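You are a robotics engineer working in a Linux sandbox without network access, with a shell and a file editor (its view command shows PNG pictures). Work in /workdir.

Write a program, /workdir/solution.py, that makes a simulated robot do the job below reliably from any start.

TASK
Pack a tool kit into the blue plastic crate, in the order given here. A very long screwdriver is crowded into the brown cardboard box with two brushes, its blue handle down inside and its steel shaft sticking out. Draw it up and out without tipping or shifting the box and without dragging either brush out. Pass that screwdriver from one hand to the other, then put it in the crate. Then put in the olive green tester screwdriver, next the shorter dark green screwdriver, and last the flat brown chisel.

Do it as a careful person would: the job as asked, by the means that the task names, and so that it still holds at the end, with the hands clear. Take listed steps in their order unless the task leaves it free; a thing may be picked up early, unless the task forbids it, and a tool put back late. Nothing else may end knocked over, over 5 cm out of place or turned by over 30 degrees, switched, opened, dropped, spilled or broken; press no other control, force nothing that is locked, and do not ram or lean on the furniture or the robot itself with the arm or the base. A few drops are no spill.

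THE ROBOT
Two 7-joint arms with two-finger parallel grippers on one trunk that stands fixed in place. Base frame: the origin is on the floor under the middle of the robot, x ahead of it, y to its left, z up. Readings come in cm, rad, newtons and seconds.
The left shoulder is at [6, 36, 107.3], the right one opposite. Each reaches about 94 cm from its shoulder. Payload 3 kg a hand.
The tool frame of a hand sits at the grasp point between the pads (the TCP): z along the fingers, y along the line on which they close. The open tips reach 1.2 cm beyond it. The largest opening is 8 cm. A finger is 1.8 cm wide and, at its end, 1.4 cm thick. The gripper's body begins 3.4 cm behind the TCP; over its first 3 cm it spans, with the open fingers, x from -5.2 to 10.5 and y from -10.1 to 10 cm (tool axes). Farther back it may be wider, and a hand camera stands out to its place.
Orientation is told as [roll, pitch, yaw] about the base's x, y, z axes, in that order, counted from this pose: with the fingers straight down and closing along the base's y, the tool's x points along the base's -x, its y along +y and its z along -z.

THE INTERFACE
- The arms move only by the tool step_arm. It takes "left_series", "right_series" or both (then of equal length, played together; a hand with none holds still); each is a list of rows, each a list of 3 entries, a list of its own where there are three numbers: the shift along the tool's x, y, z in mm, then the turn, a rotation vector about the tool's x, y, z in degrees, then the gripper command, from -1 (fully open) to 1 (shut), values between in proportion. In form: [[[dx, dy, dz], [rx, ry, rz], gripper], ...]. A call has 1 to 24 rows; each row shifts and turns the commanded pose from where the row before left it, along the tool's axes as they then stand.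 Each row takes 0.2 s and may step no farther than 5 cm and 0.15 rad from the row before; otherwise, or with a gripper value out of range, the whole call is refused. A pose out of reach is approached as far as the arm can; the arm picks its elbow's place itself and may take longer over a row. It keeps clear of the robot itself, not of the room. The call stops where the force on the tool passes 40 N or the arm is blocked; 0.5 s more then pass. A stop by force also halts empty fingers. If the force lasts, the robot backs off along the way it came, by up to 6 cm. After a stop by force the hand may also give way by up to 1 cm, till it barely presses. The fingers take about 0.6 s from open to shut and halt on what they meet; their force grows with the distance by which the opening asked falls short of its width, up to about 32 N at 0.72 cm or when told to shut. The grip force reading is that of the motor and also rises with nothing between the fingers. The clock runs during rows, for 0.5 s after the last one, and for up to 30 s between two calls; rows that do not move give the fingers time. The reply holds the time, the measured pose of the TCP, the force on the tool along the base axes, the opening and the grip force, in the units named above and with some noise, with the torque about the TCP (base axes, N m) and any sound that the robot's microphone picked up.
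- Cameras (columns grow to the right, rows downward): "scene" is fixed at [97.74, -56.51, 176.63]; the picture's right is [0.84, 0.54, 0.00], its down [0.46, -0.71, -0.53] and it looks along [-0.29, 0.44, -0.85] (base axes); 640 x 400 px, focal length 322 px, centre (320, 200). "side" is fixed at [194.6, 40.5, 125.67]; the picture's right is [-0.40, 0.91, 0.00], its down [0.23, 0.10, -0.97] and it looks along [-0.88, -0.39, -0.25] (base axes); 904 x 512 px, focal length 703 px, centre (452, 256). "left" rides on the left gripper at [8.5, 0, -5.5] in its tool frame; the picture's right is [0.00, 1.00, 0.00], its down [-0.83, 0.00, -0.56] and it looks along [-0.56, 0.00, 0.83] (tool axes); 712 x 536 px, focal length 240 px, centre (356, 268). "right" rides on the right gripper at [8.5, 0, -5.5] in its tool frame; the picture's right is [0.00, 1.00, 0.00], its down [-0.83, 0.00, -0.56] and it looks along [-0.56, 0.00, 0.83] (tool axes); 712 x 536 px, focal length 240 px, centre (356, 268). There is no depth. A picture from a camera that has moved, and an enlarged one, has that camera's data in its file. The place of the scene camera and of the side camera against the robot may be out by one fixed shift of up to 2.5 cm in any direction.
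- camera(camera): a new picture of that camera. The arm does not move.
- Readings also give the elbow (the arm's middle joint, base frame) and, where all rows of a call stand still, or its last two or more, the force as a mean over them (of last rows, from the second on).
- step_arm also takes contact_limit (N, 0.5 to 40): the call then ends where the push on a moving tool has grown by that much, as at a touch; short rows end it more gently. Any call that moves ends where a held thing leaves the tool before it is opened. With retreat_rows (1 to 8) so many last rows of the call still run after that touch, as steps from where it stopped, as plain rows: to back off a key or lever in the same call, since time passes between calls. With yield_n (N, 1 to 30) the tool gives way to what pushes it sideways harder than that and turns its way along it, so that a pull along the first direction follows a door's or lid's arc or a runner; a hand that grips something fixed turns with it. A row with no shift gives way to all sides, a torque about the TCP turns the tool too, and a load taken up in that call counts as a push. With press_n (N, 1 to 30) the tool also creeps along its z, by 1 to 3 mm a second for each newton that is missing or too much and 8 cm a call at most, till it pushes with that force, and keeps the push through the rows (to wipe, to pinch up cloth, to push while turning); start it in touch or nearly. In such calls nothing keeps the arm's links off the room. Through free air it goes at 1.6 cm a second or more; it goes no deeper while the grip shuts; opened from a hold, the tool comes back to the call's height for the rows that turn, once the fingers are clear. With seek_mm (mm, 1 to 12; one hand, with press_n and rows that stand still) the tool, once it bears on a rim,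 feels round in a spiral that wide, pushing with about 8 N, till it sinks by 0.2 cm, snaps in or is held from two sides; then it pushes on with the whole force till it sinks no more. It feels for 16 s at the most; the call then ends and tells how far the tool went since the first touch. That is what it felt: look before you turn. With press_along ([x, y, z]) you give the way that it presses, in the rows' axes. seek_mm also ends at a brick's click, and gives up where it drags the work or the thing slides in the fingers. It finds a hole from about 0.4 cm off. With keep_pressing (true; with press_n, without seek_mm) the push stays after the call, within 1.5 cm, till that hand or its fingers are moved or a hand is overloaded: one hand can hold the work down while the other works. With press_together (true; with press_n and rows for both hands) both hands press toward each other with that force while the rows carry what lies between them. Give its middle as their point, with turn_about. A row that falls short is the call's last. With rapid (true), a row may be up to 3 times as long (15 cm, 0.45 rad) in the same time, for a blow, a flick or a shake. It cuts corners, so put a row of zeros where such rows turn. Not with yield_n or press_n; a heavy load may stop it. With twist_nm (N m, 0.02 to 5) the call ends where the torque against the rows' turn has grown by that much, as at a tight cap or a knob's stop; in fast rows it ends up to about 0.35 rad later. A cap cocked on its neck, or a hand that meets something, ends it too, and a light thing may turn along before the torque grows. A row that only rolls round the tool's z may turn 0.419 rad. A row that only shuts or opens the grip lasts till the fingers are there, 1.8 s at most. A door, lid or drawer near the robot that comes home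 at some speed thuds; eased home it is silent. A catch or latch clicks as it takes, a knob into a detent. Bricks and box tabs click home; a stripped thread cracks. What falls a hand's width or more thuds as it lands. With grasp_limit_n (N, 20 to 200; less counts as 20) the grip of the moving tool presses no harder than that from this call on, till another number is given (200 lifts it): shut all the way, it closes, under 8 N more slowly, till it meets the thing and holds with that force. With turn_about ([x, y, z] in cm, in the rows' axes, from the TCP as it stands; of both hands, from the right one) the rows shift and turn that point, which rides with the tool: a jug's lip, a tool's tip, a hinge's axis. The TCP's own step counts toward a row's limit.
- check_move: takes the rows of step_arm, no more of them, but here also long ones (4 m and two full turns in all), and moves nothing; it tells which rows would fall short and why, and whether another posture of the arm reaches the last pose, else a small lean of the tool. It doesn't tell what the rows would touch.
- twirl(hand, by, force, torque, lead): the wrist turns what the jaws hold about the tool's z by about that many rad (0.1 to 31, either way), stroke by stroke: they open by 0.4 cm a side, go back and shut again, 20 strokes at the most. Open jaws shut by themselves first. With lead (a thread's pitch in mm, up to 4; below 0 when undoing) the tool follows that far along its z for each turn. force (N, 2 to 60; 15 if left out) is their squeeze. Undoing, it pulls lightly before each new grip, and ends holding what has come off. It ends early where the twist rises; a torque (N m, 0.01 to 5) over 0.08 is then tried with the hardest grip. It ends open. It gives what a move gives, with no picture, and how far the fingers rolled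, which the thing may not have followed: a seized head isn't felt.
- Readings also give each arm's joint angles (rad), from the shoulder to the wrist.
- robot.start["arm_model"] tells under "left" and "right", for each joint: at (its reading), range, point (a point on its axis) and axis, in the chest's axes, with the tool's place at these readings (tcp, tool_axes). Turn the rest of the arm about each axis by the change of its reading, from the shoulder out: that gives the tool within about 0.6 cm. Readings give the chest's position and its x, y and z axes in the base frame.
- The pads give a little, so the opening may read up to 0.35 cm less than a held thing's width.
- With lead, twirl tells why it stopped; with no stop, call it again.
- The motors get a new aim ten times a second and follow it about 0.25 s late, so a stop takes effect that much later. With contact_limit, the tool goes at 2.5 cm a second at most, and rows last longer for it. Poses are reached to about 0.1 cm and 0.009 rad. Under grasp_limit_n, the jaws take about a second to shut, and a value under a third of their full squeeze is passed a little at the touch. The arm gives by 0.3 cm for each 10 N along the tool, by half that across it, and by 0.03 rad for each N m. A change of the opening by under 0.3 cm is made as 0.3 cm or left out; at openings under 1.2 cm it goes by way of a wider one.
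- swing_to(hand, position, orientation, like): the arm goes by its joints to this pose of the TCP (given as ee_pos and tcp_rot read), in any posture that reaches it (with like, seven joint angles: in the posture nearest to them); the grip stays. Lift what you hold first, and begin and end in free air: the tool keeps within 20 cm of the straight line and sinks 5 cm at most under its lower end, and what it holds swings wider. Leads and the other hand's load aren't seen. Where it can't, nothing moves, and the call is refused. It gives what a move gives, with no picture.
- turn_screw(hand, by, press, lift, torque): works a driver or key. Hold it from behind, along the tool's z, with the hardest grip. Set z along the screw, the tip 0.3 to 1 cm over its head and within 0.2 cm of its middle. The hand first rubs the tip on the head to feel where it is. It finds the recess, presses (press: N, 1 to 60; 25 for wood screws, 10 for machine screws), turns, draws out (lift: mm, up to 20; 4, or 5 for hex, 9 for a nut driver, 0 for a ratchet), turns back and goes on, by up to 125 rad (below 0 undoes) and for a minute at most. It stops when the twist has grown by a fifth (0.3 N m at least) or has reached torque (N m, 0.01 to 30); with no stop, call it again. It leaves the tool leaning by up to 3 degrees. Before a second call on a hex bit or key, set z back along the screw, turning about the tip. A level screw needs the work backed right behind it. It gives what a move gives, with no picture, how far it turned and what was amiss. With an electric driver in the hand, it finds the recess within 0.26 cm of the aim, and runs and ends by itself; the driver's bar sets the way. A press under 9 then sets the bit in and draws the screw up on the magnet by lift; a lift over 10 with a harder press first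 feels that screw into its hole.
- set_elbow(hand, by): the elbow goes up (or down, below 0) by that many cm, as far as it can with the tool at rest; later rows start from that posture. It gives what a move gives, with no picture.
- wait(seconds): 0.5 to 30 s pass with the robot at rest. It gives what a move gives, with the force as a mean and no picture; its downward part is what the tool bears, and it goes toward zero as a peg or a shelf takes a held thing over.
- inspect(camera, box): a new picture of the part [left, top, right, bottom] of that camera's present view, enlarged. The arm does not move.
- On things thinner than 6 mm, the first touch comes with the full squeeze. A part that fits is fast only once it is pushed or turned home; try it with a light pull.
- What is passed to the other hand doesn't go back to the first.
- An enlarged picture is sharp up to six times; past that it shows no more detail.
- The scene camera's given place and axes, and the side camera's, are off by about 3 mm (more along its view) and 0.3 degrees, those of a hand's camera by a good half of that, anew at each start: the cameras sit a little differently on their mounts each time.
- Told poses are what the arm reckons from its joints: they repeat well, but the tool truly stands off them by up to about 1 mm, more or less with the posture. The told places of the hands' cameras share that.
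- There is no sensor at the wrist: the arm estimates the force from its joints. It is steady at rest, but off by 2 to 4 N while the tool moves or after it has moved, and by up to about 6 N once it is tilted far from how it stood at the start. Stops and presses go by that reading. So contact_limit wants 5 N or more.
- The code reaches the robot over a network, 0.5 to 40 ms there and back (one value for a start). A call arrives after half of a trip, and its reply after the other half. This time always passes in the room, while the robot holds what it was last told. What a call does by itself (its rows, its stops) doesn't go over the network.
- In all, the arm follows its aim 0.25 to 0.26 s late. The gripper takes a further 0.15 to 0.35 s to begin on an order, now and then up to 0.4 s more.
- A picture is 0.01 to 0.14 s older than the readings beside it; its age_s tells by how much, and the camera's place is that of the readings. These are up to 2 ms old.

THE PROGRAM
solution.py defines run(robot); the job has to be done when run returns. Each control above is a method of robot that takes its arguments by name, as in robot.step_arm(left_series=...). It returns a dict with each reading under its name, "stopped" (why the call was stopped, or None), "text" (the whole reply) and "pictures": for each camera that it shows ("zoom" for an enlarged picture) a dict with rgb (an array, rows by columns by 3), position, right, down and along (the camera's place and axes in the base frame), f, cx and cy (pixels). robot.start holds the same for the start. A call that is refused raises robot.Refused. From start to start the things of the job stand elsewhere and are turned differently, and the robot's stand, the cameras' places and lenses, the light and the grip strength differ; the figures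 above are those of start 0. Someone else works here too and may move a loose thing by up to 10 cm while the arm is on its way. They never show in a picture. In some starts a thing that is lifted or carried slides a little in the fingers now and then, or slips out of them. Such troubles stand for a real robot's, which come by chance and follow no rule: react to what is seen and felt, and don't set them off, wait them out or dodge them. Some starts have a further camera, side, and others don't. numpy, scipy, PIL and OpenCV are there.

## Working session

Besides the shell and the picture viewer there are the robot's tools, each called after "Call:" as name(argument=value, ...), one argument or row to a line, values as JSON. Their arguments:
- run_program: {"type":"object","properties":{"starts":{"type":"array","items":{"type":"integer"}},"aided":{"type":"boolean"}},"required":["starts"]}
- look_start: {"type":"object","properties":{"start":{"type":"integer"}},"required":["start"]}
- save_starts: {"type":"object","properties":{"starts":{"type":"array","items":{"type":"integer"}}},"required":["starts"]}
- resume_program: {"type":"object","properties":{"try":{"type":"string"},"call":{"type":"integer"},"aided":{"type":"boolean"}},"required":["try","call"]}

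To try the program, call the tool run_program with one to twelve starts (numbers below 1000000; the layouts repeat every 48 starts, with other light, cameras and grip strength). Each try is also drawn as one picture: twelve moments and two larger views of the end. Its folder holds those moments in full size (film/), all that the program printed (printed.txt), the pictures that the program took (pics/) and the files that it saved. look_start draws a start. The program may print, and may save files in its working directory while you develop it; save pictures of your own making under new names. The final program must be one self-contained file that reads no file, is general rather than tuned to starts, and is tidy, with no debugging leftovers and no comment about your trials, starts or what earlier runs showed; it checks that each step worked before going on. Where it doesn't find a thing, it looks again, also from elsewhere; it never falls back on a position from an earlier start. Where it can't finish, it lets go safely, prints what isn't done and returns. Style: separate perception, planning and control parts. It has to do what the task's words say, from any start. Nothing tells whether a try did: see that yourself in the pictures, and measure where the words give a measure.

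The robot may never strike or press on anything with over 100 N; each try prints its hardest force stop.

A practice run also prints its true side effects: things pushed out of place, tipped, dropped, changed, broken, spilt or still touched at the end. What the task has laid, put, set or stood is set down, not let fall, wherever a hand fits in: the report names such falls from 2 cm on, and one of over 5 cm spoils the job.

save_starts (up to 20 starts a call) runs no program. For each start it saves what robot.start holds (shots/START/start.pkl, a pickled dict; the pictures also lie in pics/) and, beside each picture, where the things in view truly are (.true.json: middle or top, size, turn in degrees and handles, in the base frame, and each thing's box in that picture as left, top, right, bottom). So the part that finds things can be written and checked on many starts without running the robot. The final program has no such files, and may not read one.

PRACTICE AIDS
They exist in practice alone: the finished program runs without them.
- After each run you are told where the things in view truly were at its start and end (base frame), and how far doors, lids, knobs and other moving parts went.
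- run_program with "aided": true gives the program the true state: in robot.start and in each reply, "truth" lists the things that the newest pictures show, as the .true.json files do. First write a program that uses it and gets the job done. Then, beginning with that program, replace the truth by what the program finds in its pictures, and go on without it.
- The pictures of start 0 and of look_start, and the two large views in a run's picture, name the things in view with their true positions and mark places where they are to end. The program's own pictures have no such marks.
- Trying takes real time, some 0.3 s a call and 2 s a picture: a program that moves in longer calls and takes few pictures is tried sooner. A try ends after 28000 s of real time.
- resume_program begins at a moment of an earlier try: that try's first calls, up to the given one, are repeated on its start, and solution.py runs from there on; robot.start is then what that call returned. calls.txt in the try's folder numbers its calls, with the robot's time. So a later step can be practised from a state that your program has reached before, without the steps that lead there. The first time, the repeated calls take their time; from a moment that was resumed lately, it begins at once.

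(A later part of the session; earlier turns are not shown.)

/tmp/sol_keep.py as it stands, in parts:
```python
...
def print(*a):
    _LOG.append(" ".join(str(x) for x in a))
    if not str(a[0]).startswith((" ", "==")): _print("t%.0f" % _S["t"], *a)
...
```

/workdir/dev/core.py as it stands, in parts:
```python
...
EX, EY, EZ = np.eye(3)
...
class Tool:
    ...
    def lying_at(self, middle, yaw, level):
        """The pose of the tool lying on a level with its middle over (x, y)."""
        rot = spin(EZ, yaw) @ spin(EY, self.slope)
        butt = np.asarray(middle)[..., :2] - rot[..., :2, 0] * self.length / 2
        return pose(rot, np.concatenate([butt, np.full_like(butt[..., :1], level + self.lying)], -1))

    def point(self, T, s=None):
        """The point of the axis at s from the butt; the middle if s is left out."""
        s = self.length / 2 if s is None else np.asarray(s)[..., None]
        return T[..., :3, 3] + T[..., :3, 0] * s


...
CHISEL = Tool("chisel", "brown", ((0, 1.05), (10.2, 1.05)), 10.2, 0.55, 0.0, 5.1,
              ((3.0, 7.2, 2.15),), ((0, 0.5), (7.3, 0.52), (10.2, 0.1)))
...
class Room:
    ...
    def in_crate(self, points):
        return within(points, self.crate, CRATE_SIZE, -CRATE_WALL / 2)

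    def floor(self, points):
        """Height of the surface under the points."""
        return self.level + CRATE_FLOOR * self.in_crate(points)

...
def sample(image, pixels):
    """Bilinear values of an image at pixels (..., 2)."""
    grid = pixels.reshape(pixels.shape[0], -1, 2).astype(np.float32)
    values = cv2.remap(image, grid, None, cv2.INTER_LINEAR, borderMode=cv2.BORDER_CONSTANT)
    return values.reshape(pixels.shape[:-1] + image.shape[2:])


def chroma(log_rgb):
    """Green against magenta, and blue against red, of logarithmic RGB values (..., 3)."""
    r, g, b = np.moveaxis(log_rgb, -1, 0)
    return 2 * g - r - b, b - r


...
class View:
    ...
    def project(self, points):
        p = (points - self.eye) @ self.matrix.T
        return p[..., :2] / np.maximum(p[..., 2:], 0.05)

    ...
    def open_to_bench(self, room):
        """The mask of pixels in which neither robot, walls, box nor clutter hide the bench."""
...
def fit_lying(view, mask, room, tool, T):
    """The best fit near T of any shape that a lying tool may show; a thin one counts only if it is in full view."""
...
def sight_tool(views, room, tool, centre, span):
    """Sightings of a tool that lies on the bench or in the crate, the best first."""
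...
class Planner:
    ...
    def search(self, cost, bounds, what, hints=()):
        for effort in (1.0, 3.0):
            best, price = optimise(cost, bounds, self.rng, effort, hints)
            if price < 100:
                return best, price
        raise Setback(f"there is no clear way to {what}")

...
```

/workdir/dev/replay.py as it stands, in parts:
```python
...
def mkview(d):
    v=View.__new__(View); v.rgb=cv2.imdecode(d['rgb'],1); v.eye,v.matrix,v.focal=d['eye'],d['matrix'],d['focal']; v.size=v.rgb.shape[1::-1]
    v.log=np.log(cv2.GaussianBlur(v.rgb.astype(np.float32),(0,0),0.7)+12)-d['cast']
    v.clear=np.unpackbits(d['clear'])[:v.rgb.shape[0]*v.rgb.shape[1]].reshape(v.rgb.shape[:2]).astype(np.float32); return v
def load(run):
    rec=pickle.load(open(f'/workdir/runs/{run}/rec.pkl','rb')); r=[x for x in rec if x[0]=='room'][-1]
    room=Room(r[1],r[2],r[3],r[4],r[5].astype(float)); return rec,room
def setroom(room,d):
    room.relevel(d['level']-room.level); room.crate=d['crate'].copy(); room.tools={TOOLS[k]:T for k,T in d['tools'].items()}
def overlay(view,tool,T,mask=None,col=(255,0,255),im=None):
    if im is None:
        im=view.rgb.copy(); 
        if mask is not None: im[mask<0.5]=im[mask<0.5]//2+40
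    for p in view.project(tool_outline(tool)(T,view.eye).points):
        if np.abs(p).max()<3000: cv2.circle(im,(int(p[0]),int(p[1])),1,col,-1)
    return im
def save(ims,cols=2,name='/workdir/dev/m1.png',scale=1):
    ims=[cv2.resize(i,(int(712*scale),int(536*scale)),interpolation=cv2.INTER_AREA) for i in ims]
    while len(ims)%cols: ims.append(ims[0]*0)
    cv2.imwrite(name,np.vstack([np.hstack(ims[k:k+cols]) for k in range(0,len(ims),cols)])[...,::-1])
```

```bash
cd /workdir; cat > /tmp/v.py <<'E'
from replay import *
ims=[]
rec,room=load('049_start3048')
x=[x for x in rec if x[0]=='sight' and x[3]=='chisel' and len(x[1])==2][1]
setroom(room,x[2]); vs=[mkview(v) for v in x[1]]
ss=sight_tool(vs,room,CHISEL,x[4],x[5])
print([(CHISEL.point(s.pose)[:2],round(float(s.score),2)) for s in ss[:5]])
im=vs[1].rgb.copy()
for s in ss[:4]: overlay(vs[1],CHISEL,s.pose,im=im)
ims.append(im)
rec,room=load('049_start3030')
k=0
for x in rec:
    if x[0]=='again' and x[3]=='chisel' and x[5] and abs(x[5][0][0]-70.7)<1:
        v=mkview(x[1][0]); setroom(room,x[2]); m=v.open_to_bench(room); s=fit_lying(v,m,room,CHISEL,x[4])
        print(CHISEL.point(x[4]),CHISEL.point(s.pose),s.score,s.edges,s.shown,x[5])
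        k+=1
        if k<4: ims.append(overlay(v,CHISEL,s.pose,m))
save(ims)
E
dev/py /tmp/v.py; awk '/FORCED chisel/{f=1} f' runs/049_start3030/log.txt | grep -v "^    #\|again long\|sight long\|again tester\|again short\|sight tester\|sight short\|plan look\|route " | cut -c1-200 | head -24
```

```text
[(array([ 57.49, -34.24]), 0.49), (array([ 57.5 , -34.26]), 0.48), (array([ 93.79, -37.39]), 0.42), (array([ 93.45, -34.18]), 0.35), (array([ 84.79, -29.69]), 0.28)]
[70.45 20.69 76.77] [70.55 20.89 76.77] 0.6014977693557739 0.6489058 0.9107142857142857 ([70.2, 20.6, 76.7], -116.0, 1)
[70.65 20.68 76.77] [71.08 21.13 76.77] 0.48921581397048897 0.6262842 0.9464285714285714 ([70.4, 20.6, 76.7], -122.0, 1)
[70.65 20.71 76.77] [71.08 21.13 76.77] 0.4719576096969291 0.62563294 0.9464285714285714 ([70.4, 20.6, 76.7], -122.0, 1)
[70.65 20.7  76.77] [71.09 21.09 76.77] 0.5122789739573363 0.62049216 0.9285714285714286 ([70.5, 20.5, 76.7], -122.0, 1)
[71.87 22.21 76.77] [71.21 21.24 76.77] 0.1335542426851255 0.58862686 0.9464285714285714 ([70.6, 20.3, 76.7], -127.0, 1)
[70.66 20.53 76.77] [70.78 20.72 76.77] 0.3308638142457233 0.539295 1.0 ([70.6, 20.3, 76.7], -127.0, 1)
[71.88 22.   76.77] [71.23 21.23 76.77] 0.10035571100317497 0.58673906 0.9285714285714286 ([70.6, 20.3, 76.7], -127.0, 1)
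[70.65 20.48 76.77] [70.79 20.68 76.77] 0.3473852048425991 0.5361554 1.0 ([70.6, 20.3, 76.7], -127.0, 1)
[72.01 21.94 76.77] [71.32 21.23 76.77] 0.0 0.5760067 0.8928571428571429 ([70.6, 20.2, 76.7], -128.0, 1)
[70.68 20.43 76.77] [70.81 20.63 76.77] 0.34328462753153804 0.5602316 1.0 ([70.6, 20.2, 76.7], -128.0, 1)
[70.82 20.84 76.77] [71.35 21.08 76.77] 0.1097342806458812 0.5639819 0.9107142857142857 ([70.7, 20.2, 76.7], -130.0, 1)
[70.96 20.77 76.77] [71.33 21.12 76.77] 0.04277589136962412 0.5665972 0.8928571428571429 ([70.7, 20.2, 76.7], -130.0, 1)
FORCED chisel [72. 21. 97.] crate
Setback: the chisel slipped out of the left hand.
== recover
== fetch chisel
  sight chisel [69.86 20.71 76.77] 74 s0.56 e0.56 v1.00 | [69.87 20.72 76.77] 74 s0.56 e0.56 v1.00 | [69.99 33.58 76.77] 88 s0.00 e0.57 v1.00 true ([69.7, 20.5, 76.7], -105.0, 1) 3.2s
  plan nudge left [10.2   0.43  0.43  4.46  2.01 -0.39  0.4 ] 24.9s
  sight chisel [70.2  21.22 76.77] 77 s0.23 e0.65 v0.98 | [70.78 23.73 76.77] 79 s0.05 e0.46 v1.00 | [79.18 18.04 76.77] 88 s0.00 e0.62 v1.00 true ([69.7, 20.5, 76.7], -105.0, 1) 1.0s
  again chisel [70.2  21.22 76.77] 77 s0.23 e0.65 v0.98 | [70.03 20.63 76.77] 77 s0.09 e0.59 v0.95 | [70.78 23.73 76.77] 79 s0.05 e0.46 v1.00 expected [69.86 20.71 76.77] true ([69.7, 20.5, 76.7], -10
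Setback: the chisel is not where it was seen.
== recover
== fetch chisel
  sight chisel [69.89 20.7  76.77] 75 s0.56 e0.57 v1.00 | [69.89 20.71 76.77] 75 s0.56 e0.57 v1.00 | [69.57 19.49 76.77] 75 s0.23 e0.39 v1.00 true ([69.7, 20.5, 76.7], -105.0, 1) 2.8s
  plan nudge left [ 9.74  0.14  0.6   4.99  1.58 -0.34 -0.21] 28.8s
  again chisel [70.15 21.09 76.77] 77 s0.61 e0.65 v1.00 expected [69.89 20.7  76.77] true ([69.7, 20.5, 76.7], -105.0, 1) 0.0s
  last chisel [70.32 21.12 76.73] 78 s0.00 e0.59 v0.45 expected [70.15 21.09 76.73] true ([69.7, 20.5, 76.7], -105.0, 1)
== push
== fetch chisel
  sight chisel [70.45 20.69 76.77] 64 s0.53 e0.56 v1.00 | [70.46 20.68 76.77] 64 s0.53 e0.56 v1.00 | [70.18 33.42 76.77] 88 s0.00 e0.57 v1.00 true ([70.2, 20.6, 76.7], -116.0, 1) 2.3s
  plan nudge left [10.19  0.8   0.58  3.04  1.88 -0.31 -0.26] 24.7s
  again chisel [70.55 20.89 76.77] 65 s0.60 e0.65 v0.91 expected [70.45 20.69 76.77] true ([70.2, 20.6, 76.7], -116.0, 1) 0.0s
  last chisel [70.69 20.82 76.73] 67 s0.00 e0.53 v0.55 expected [70.55 20.89 76.73] true ([70.2, 20.5, 76.7], -116.0, 1)
== push
== fetch chisel
  sight chisel [70.65 20.68 76.77] 59 s0.52 e0.54 v1.00 | [70.67 20.69 76.77] 59 s0.52 e0.54 v1.00 | [70.13 33.47 76.77] 89 s0.00 e0.58 v1.00 true ([70.4, 20.6, 76.7], -122.0, 1) 2.1s
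```

View /workdir/dev/m1.png

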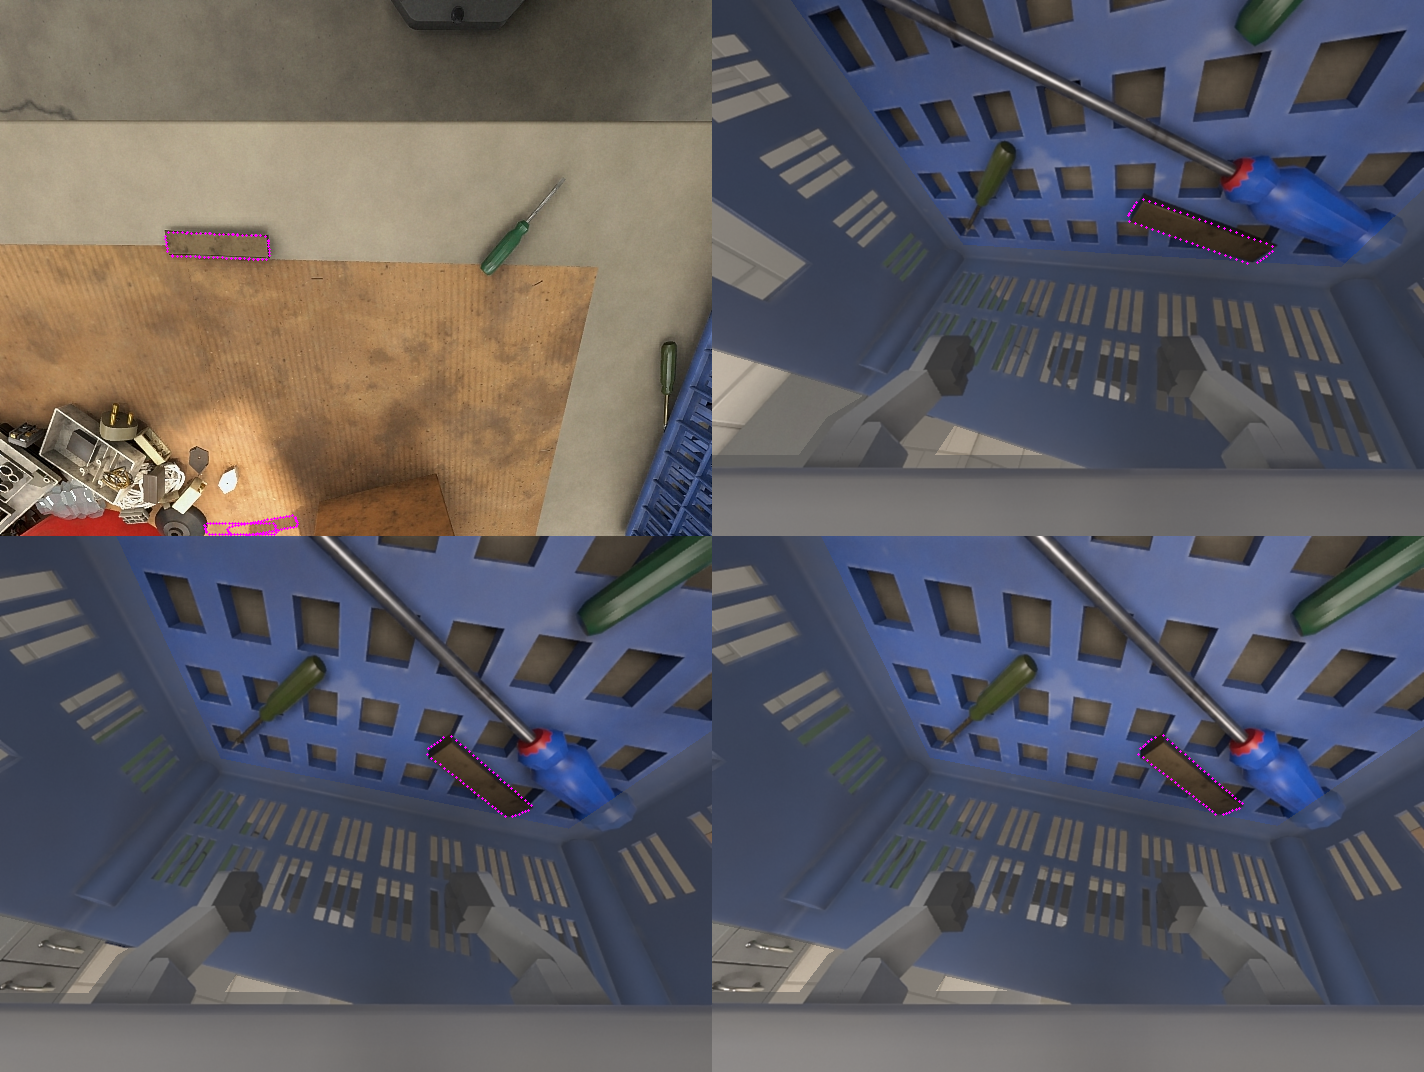

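```bash
cd /workdir; cat > /tmp/sl.py <<'E'
import glob,re,numpy as np
for f in sorted(glob.glob('/workdir/runs/0[1234]*_start*/log.txt')):
    crate=None; tool=None; L=open(f).read().splitlines()
    for i,l in enumerate(L):
        m=re.search(r'room level \S+ crate \[\s*(\S+)\s+(\S+)\s*\] (\S+)',l)
        if m: crate=[float(x) for x in m.groups()]
        if l.startswith('== fetch'): tool=l.split()[2]
        if l.startswith('    #') and 'left the tool' in l and crate:
            p=np.array(eval(re.search(r'\[[^\]]*\]',l).group(0))); a=np.radians(crate[2]); d=p[:2]-crate[:2]
            x,y=d@[np.cos(a),np.sin(a)],d@[-np.sin(a),np.cos(a)]
            if max(abs(x)-20,abs(y)-15)<-1:
                tr=[re.search(r'true \((\[[^\]]*\])',k) for k in L[i:] if re.match(r'  (again|sight) '+tool,k)]
                tr=[t.group(1) for t in tr if t]
                print(f.split('/')[3],tool,p,tr[:1],tr[-1:])
E
python3 /tmp/sl.py; cat > /tmp/v.py <<'E'
from replay import *
out=[]
for f in sorted(glob.glob('/workdir/runs/04[79]_start*/rec.pkl')):
  run=f.split('/')[3]; rec,room=load(run); vals=[]
  for x in rec:
    if x[0] in('again','last') and x[3]=='chisel' and x[5] and x[5][0][2]<77.5:
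        v=mkview(x[1][0]); setroom(room,x[2]); m=v.open_to_bench(room)
        c=np.array(x[5][0]); 
        if not room.in_crate(c): continue
        T=CHISEL.lying_at(c,np.radians(x[5][1]),room.floor(c)); s=fit_lying(v,m,room,CHISEL,T); T=s.pose
        px=v.project(CHISEL.point(T,np.linspace(1.5,8.5,12))+0.5*EZ); ok=sample(m,px)>0.99
        if ok.sum()>5: vals.append((np.median(np.c_[chroma(sample(v.log,px)[ok])],0).round(2).tolist(),round(float(s.score),2),round(float(s.edges),2)))
  print(run,[(np.round(a,2),b,c) for a,b,c in vals[:1]+vals[-2:]])
E
dev/py /tmp/v.py
```

```text
035_start39 tester [81.08 33.45 91.73] ['[79.5, 29.7, 76.9]'] ['[80.4, 31.2, 76.9]']
044_start1033 long [76.31 33.79 79.52] ['[82.5, 33.9, 77.2]'] ['[80.6, 31.9, 77.2]']
044_start1033 long [78.83 35.92 80.61] ['[82.7, 33.7, 77.2]'] ['[80.6, 31.9, 77.2]']
045_start1037 long [80.15 27.15 80.25] ['[76.4, 22.2, 77.2]'] ['[76.2, 23.2, 77.2]']
045_start1041 long [84.26 24.24 80.31] ['[96.6, 25.2, 77.2]'] ['[96.6, 25.2, 77.2]']
045_start1047 short [87.39 26.48 97.85] ['[94.4, 36.5, 76.9]'] ['[94.4, 36.5, 76.9]']
047_start2059 short [79.67 15.57 97.2 ] ['[81.7, 14.8, 76.9]'] ['[81.7, 15.9, 76.9]']
047_start1041 [(array([ 0.05, -0.25]), 0.42, 0.44), (array([ 0.05, -0.25]), 0.42, 0.44)]
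047_start1045 [(array([ 0.04, -0.23]), 0.52, 0.54), (array([ 0.04, -0.23]), 0.52, 0.54)]
047_start1048 [(array([ 0.03, -0.25]), 0.5, 0.54), (array([ 0.03, -0.25]), 0.5, 0.54)]
047_start2022 [(array([ 0.04, -0.25]), 0.55, 0.6), (array([ 0.04, -0.25]), 0.55, 0.6)]
047_start2034 [(array([ 0.06, -0.26]), 0.55, 0.6), (array([ 0.06, -0.26]), 0.55, 0.6)]
047_start2036 [(array([ 0.03, -0.21]), 0.61, 0.65), (array([ 0.03, -0.21]), 0.61, 0.65)]
047_start2038 [(array([ 0.05, -0.27]), 0.51, 0.52), (array([ 0.05, -0.27]), 0.51, 0.52)]
047_start2048 [(array([ 0.05, -0.23]), 0.56, 0.57), (array([ 0.05, -0.23]), 0.56, 0.57)]
047_start2052 [(array([ 0.04, -0.24]), 0.48, 0.5), (array([ 0.04, -0.24]), 0.48, 0.5)]
047_start2053 [(array([ 0.04, -0.22]), 0.57, 0.61), (array([ 0.04, -0.22]), 0.57, 0.61)]
047_start2058 [(array([ 0.03, -0.23]), 0.48, 0.51), (array([ 0.03, -0.23]), 0.48, 0.51)]
047_start2059 [(array([ 0.03, -0.2 ]), 0.61, 0.66), (array([ 0.03, -0.2 ]), 0.61, 0.66)]
049_start3019 []
049_start3022 [(array([ 0.04, -0.26]), 0.48, 0.52), (array([ 0.04, -0.26]), 0.48, 0.52)]
049_start3024 []
049_start3027 []
049_start3030 [(array([-0.01, -0.14]), 0.21, 0.64), (array([-0.03, -0.11]), 0.0, 0.44), (array([-0.04, -0.1 ]), 0.0, 0.46)]
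049_start3033 [(array([ 0.06, -0.25]), 0.57, 0.62), (array([ 0.06, -0.25]), 0.57, 0.62)]
049_start3036 [(array([ 0.04, -0.22]), 0.56, 0.57), (array([ 0.04, -0.22]), 0.56, 0.57)]
049_start3039 [(array([ 0.06, -0.22]), 0.56, 0.62), (array([ 0.06, -0.22]), 0.56, 0.62)]
049_start3042 [(array([ 0.05, -0.24]), 0.42, 0.48), (array([-0.03, -0.07]), 0.0, 0.69), (array([ 0.05, -0.23]), 0.49, 0.53)]
049_start3045 [(array([ 0.04, -0.21]), 0.55, 0.58), (array([ 0.04, -0.21]), 0.55, 0.58)]
049_start3048 [(array([ 0.05, -0.2 ]), 0.48, 0.64), (array([ 0.05, -0.2 ]), 0.48, 0.64)]
049_start3051 [(array([ 0.04, -0.23]), 0.35, 0.4), (array([ 0.04, -0.23]), 0.35, 0.4)]
```

```bash
cd /workdir; awk '/FORCED short/{f=1} f' runs/049_start3027/log.txt | grep -v "^    #.* \(camera\|inspect\)\|plan look\|route " | cut -c1-190 | head -50; grep "room level" runs/049_start3027/log.txt; awk '/FORCED long/{f=1} f' runs/049_start3019/log.txt | grep "FORCED\|sight long\|again long\|sight tester" | head -4 | cut -c1-200
```

```text
FORCED short screwdriver [85. 18. 97.] crate
    #158 t394 l 1r [85.0, 18.23, 97.47] [ 0.   -0.23 -0.56] w 2.97 F [-0.3, -1.1, -0.4]  ['heard: thud']
    #159 t396 l 1r [85.02, 18.22, 97.37] [ 0.   -0.23 -0.56] w 0.0 F [0.1, -0.9, 0.1]  
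Setback: the short screwdriver slipped out of the left hand.
== recover
== fetch short screwdriver
    #160 t402 l 24r [83.41, 18.06, 103.05] [-0.    0.49 -2.19] w 0.0 F [0.6, -0.2, -1.0]  
    #161 t403 l 1r [83.41, 18.06, 103.05] [-0.    0.49 -2.19] w 7.99 F [0.6, -0.2, -1.2]  
  again long screwdriver [95.71 32.65 77.16] 26 s0.74 e0.74 v0.88 expected [95.38 32.37 77.16] true ([96.0, 32.6, 77.2], 25.0, 23) 0.1s
  sight tester screwdriver [90.24 24.49 76.87] 28 s0.49 e0.55 v1.00 | [85.33 22.07 76.87] -157 s0.45 e0.49 v1.00 true ([89.9, 24.2, 76.9], 27.0, 67) 0.1s
  again tester screwdriver [90.24 24.49 76.87] 28 s0.49 e0.55 v1.00 | [89.62 24.19 76.87] 28 s0.43 e0.53 v1.00 | [85.33 22.07 76.87] -157 s0.45 e0.49 v1.00 expected [89.71 24.16 76.87] true 
  sight short screwdriver [95.27 19.43 76.92] -36 s0.64 e0.71 v1.00 | [91.49 22.19 76.92] 144 s0.38 e0.61 v1.00 true ([95.3, 19.2, 76.9], -37.0, 113) 0.2s
Setback: there is no clear way to take the short screwdriver or to push it.
== recover
== fetch short screwdriver
    #163 t434 l 1r [83.42, 18.06, 103.05] [-0.    0.49 -2.19] w 7.99 F [0.8, -0.5, -1.1]  
  again long screwdriver [95.71 32.64 77.16] 26 s0.75 e0.75 v0.91 expected [95.71 32.65 77.16] true ([96.0, 32.6, 77.2], 25.0, 23) 0.0s
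  again tester screwdriver [90.12 24.46 76.87] 28 s0.53 e0.59 v1.00 expected [90.24 24.49 76.87] true ([89.9, 24.2, 76.9], 27.0, 67) 0.0s
  sight short screwdriver [95.28 19.39 76.92] -36 s0.66 e0.72 v1.00 | [91.5  22.14 76.92] 144 s0.39 e0.61 v1.00 true ([95.3, 19.2, 76.9], -37.0, 113) 0.1s
The tester screwdriver has to make room for the short screwdriver.
== fetch tester screwdriver
  plan nudge left [ 1.56  0.08 -0.6   2.09  2.5   0.06 -0.13] 26.2s
    #165 t468 l 17r [85.42, 27.98, 88.99] [-0.13  0.07  2.98] w 7.99 F [-0.3, -0.1, 0.1]  
  again tester screwdriver [89.79 24.24 76.87] 28 s0.66 e0.66 v1.00 expected [90.12 24.46 76.87] true ([89.9, 24.2, 76.9], 27.0, 67) 0.0s
    #167 t469 l 2r [85.47, 28.25, 87.11] [-0.13  0.06  2.98] w 7.99 F [1.7, -1.0, -0.5]  
    #168 t473 l 17r c [86.33, 29.3, 79.09] [-0.13  0.06  2.99] w 7.99 F [1.1, 0.2, -0.3]  
    #169 t476 l 24r c [86.33, 29.33, 78.08] [-0.13  0.07  2.99] w 7.99 F [-0.8, -0.1, 1.2] stopped in row 14 (left hand): the force on the tool changed by as much as was asked; the commanded
    #170 t477 l 2r [86.34, 29.35, 78.2] [-0.13  0.07  2.99] w 7.99 F [-0.9, -0.4, 1.2]  
  last tester screwdriver [89.82 24.29 76.85] 28 s0.61 e0.68 v1.00 expected [90.12 24.46 76.85] true ([89.9, 24.2, 76.9], 27.0, 67)
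== push
    #172 t479 l 6r c [85.95, 26.38, 78.23] [-0.13  0.07  2.99] w 7.99 F [1.2, 0.1, -0.9]  
    #173 t484 l 22r c [85.04, 25.07, 89.12] [-0.13  0.07  2.99] w 7.99 F [-0.4, -0.4, -1.5]  
== fetch tester screwdriver
    #174 t486 l 7r [88.51, 24.22, 103.65] [-0.    0.46  3.05] w 7.99 F [0.3, -1.8, -0.6]  
    #175 t487 l 1r [88.51, 24.22, 103.63] [-0.01  0.46  3.05] w 7.99 F [0.5, -1.6, -0.8]  
  again long screwdriver [95.7  32.49 77.16] 26 s0.70 e0.70 v0.90 expected [95.71 32.64 77.16] true ([96.0, 32.6, 77.2], 25.0, 23) 0.0s
  sight tester screwdriver [89.54 23.95 76.87] 50 s0.55 e0.62 v1.00 | [86.34 20.06 76.87] -128 s0.43 e0.56 v1.00 true ([89.6, 24.1, 76.9], 50.0, 67) 0.1s
Setback: there is no clear way to take the tester screwdriver or to push it.
== recover
== fetch tester screwdriver
    #177 t518 l 1r [88.51, 24.22, 103.63] [-0.01  0.46  3.05] w 7.99 F [0.5, -1.7, -0.7]  
  again long screwdriver [95.7  32.49 77.16] 26 s0.70 e0.70 v0.90 expected [95.7  32.49 77.16] true ([96.0, 32.6, 77.2], 25.0, 23) 0.0s
  sight tester screwdriver [89.54 23.96 76.87] 49 s0.54 e0.62 v1.00 | [86.34 20.07 76.87] -128 s0.40 e0.55 v1.00 true ([89.6, 24.1, 76.9], 50.0, 67) 0.1s
The long screwdriver has to make room for the tester screwdriver.
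== fetch long screwdriver
  plan take the long screwdriver [  6.47   0.11   0.04  -0.06 -11.75   1.3    0.35  -0.04  -0.07  -1.04] cost 7.0 0.8s
  plan take the long screwdriver [ 6.81  0.13  0.03 -0.   62.94 -8.13  1.56  0.05 -0.01  0.  ] cost 2.2 1.2s
    #179 t551 l 12r [84.87, 27.18, 88.46] [ 0.   -0.04 -2.75] w 5.61 F [1.0, -1.0, -0.4]  
  sight long screwdriver  true ([96.0, 32.6, 77.2], 25.0, 23) 0.1s
  again long screwdriver [95.79 32.66 77.16] 26 s0.45 e0.54 v0.55 expected [95.7  32.49 77.16] true ([96.0, 32.6, 77.2], 25.0, 23) 0.1s
  room level 75.02 crate [96.47 28.06] 6.0 box (array([89.69, -8.59]), 58) 22174 9s
FORCED long screwdriver [51. -6. 93.] 
  sight long screwdriver [ 53.24 -21.9   76.05] -87 s0.68 e0.75 v1.00 | [ 53.24 -21.94  76.05] -87 s0.68 e0.75 v1.00 | [51.47  5.33 76.05] 95 s0.29 e0.45 v0.78 true ([53.4, -22.2, 76.4], -86.0, 23) 0.
  sight long screwdriver [ 42.8  -17.47  76.05] -149 s0.09 e0.16 v0.77 true ([53.4, -22.2, 76.4], -86.0, 23) 0.2s
  again long screwdriver [ 53.45 -22.04  76.05] -87 s0.44 e0.59 v0.63 | [ 42.8  -17.47  76.05] -149 s0.09 e0.16 v0.77 expected [ 53.24 -21.9   76.05] true ([53.4, -22.2, 76.4], -86.0, 23) 0.3s
```

View /workdir/runs/049_start3019/film.png

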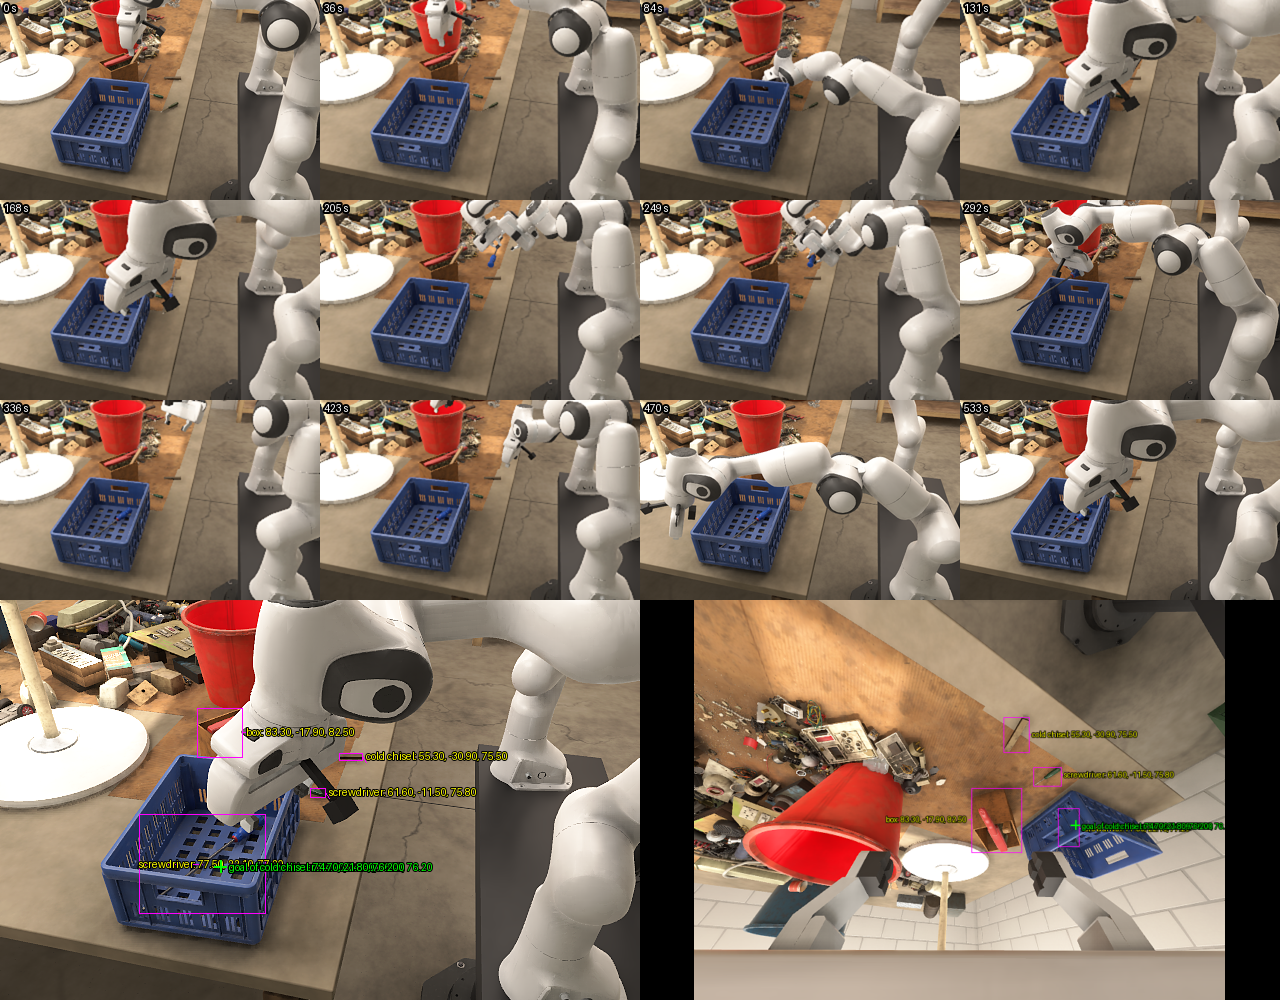

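```bash
cd /workdir; awk '/#179 /{f=1} f' runs/049_start3027/log.txt | grep -v "^    #.* \(camera\|inspect\)\|plan look" | cut -c1-190 | head -32;  awk '/#179 /{f=1} f' runs/049_start3027/log.txt | tail -22 | cut -c1-190
```

```text
    #179 t551 l 12r [84.87, 27.18, 88.46] [ 0.   -0.04 -2.75] w 5.61 F [1.0, -1.0, -0.4]  
  sight long screwdriver  true ([96.0, 32.6, 77.2], 25.0, 23) 0.1s
  again long screwdriver [95.79 32.66 77.16] 26 s0.45 e0.54 v0.55 expected [95.7  32.49 77.16] true ([96.0, 32.6, 77.2], 25.0, 23) 0.1s
    #181 t552 l 2r [84.81, 27.37, 86.51] [ 0.   -0.04 -2.75] w 5.61 F [1.0, 0.0, 0.1]  
    #182 t556 l 17r c [84.6, 27.23, 78.37] [-0.   -0.03 -2.75] w 5.61 F [0.2, -0.9, 1.1]  
    #183 t559 l 24r c [84.58, 27.16, 77.4] [-0.   -0.03 -2.75] w 5.58 F [-0.1, 0.3, -0.5] stopped in row 14 (left hand): the force on the tool changed by as much as was asked; the commanded 
    #184 t560 l 2r [84.5, 27.19, 77.48] [-0.   -0.03 -2.75] w 5.61 F [-0.1, 0.0, -0.3]  
  last long screwdriver [95.86 32.51 77.17] 25 s0.31 e0.59 v0.61 expected [95.79 32.66 77.17] true ([96.0, 32.6, 77.2], 25.0, 23)
    #186 t562 l 1r [84.52, 27.21, 77.49] [ 0.   -0.04 -2.75] w 2.84 F [0.5, -0.1, -0.2]  
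    #187 t563 l 1r [84.51, 27.2, 77.49] [ 0.   -0.04 -2.75] w 2.84 F [0.3, 0.2, 0.7]  
    #188 t565 l 7r c [84.54, 27.26, 80.95] [ 0.   -0.04 -2.75] w 2.84 F [0.3, 0.0, -2.2]  
== stow
  crate moved False 0.0s match 0.78 [('box', [89.8, -8.7, 82.5]), ('plastic crate', [96.8, 28.0, 83.5])]
  plan lay the long screwdriver in the crate [-11.74   1.08   0.34  -0.09  -0.03  -3.9 ] cost 3.2 0.3s
  route right 1 0.0s
    #190 t569 r 17r [83.36, -19.18, 114.67] [ 0.01 -0.79  1.33] w 3.07 F [-1.6, -0.5, 0.0]  
  route right 1 0.0s
    #191 t576 r 17r [49.96, -52.01, 120.78] [-0.  -0.2  0.5] w 3.07 F [-1.8, 0.0, -0.3]  
Setback: there is no clear route for the left hand.
== recover
    #192 t580 l 1r [84.52, 27.23, 80.95] [-0.   -0.04 -2.75] w 2.84 F [-0.7, -0.4, -0.3]  
== stow
  crate moved False 0.0s match 0.78 [('box', [89.8, -8.7, 82.5]), ('plastic crate', [96.8, 28.0, 83.5])]
  plan lay the long screwdriver in the crate [-11.75   0.61   0.34  -0.12  -0.01  -3.24] cost 3.2 0.3s
  route right 1 0.1s
    #194 t584 r 17r [82.14, -18.53, 117.19] [ 0.   -0.74  1.29] w 3.07 F [-0.6, 0.0, -0.2]  
  route right 1 0.1s
    #195 t591 r 17r [50.04, -52.03, 120.7] [ 0.  -0.2  0.5] w 3.07 F [0.1, -0.4, 0.6]  
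Setback: there is no clear route for the left hand.
== recover
    #196 t595 l 1r [84.52, 27.22, 80.95] [-0.   -0.04 -2.75] w 2.84 F [-0.3, -0.7, -1.4]  
== stow
  route right 1 0.1s
    #210 t649 r 18r [83.14, -16.99, 115.62] [ 0.   -0.76  1.28] w 3.07 F [-1.6, -1.0, -0.2]  
  route right 1 0.1s
    #211 t656 r 18r [50.05, -52.13, 120.91] [-0.   -0.21  0.5 ] w 3.07 F [-2.3, -0.4, 0.4]  
Setback: there is no clear route for the left hand.
== recover
    #212 t661 l 1r [84.51, 27.24, 80.95] [-0.   -0.04 -2.75] w 2.84 F [1.1, 0.7, -1.3]  
Stopped: the long screwdriver could not be packed.
Not packed: long screwdriver, tester screwdriver, short screwdriver, chisel.
== finish
== lay_nearer
  plan lay the long screwdriver on the bench [63.86  4.28  1.56  0.04  0.01  0.  ] cost 1.1 0.8s
    #213 t671 l 5r c [84.5, 27.16, 78.48] [-0.   -0.04 -2.75] w 2.84 F [1.1, 0.4, -1.4]  
    #214 t675 l 24r c [84.69, 27.26, 77.48] [-0.   -0.03 -2.75] w 2.84 F [1.5, 0.0, -0.7] stopped in row 17 (left hand): the force on the tool changed by as much as was asked; the commanded 
    #215 t676 l 2r [84.56, 27.23, 77.69] [ 0.   -0.04 -2.75] w 2.84 F [0.7, 0.3, -1.8]  
    #216 t677 l 1r [84.59, 27.25, 77.78] [ 0.   -0.04 -2.75] w 4.52 F [1.1, 0.6, 0.1]  
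    #217 t680 l 14r c [84.59, 27.24, 84.74] [ 0.   -0.04 -2.75] w 4.52 F [0.8, -0.3, -0.5]  
  route left 3 0.7s
    #218 t682 l 3r [84.62, 27.21, 90.74] [ 0.   -0.04 -2.75] w 4.52 F [0.1, 0.9, -0.5]  
    #219 t684 l 5r [78.85, 29.87, 99.75] [ 0.   -0.03 -2.64] w 4.52 F [1.4, 1.0, 0.2]  
    #220 t687 l 13r [64.51, 40.97, 110.4] [ 0.08 -0.06 -1.57] w 4.52 F [2.0, -0.9, -0.4]  
    #221 t690 l 14r [50.01, 52.07, 120.98] [-0.  -0.2 -0.5] w 4.52 F [-0.2, -1.0, -0.1]  
```

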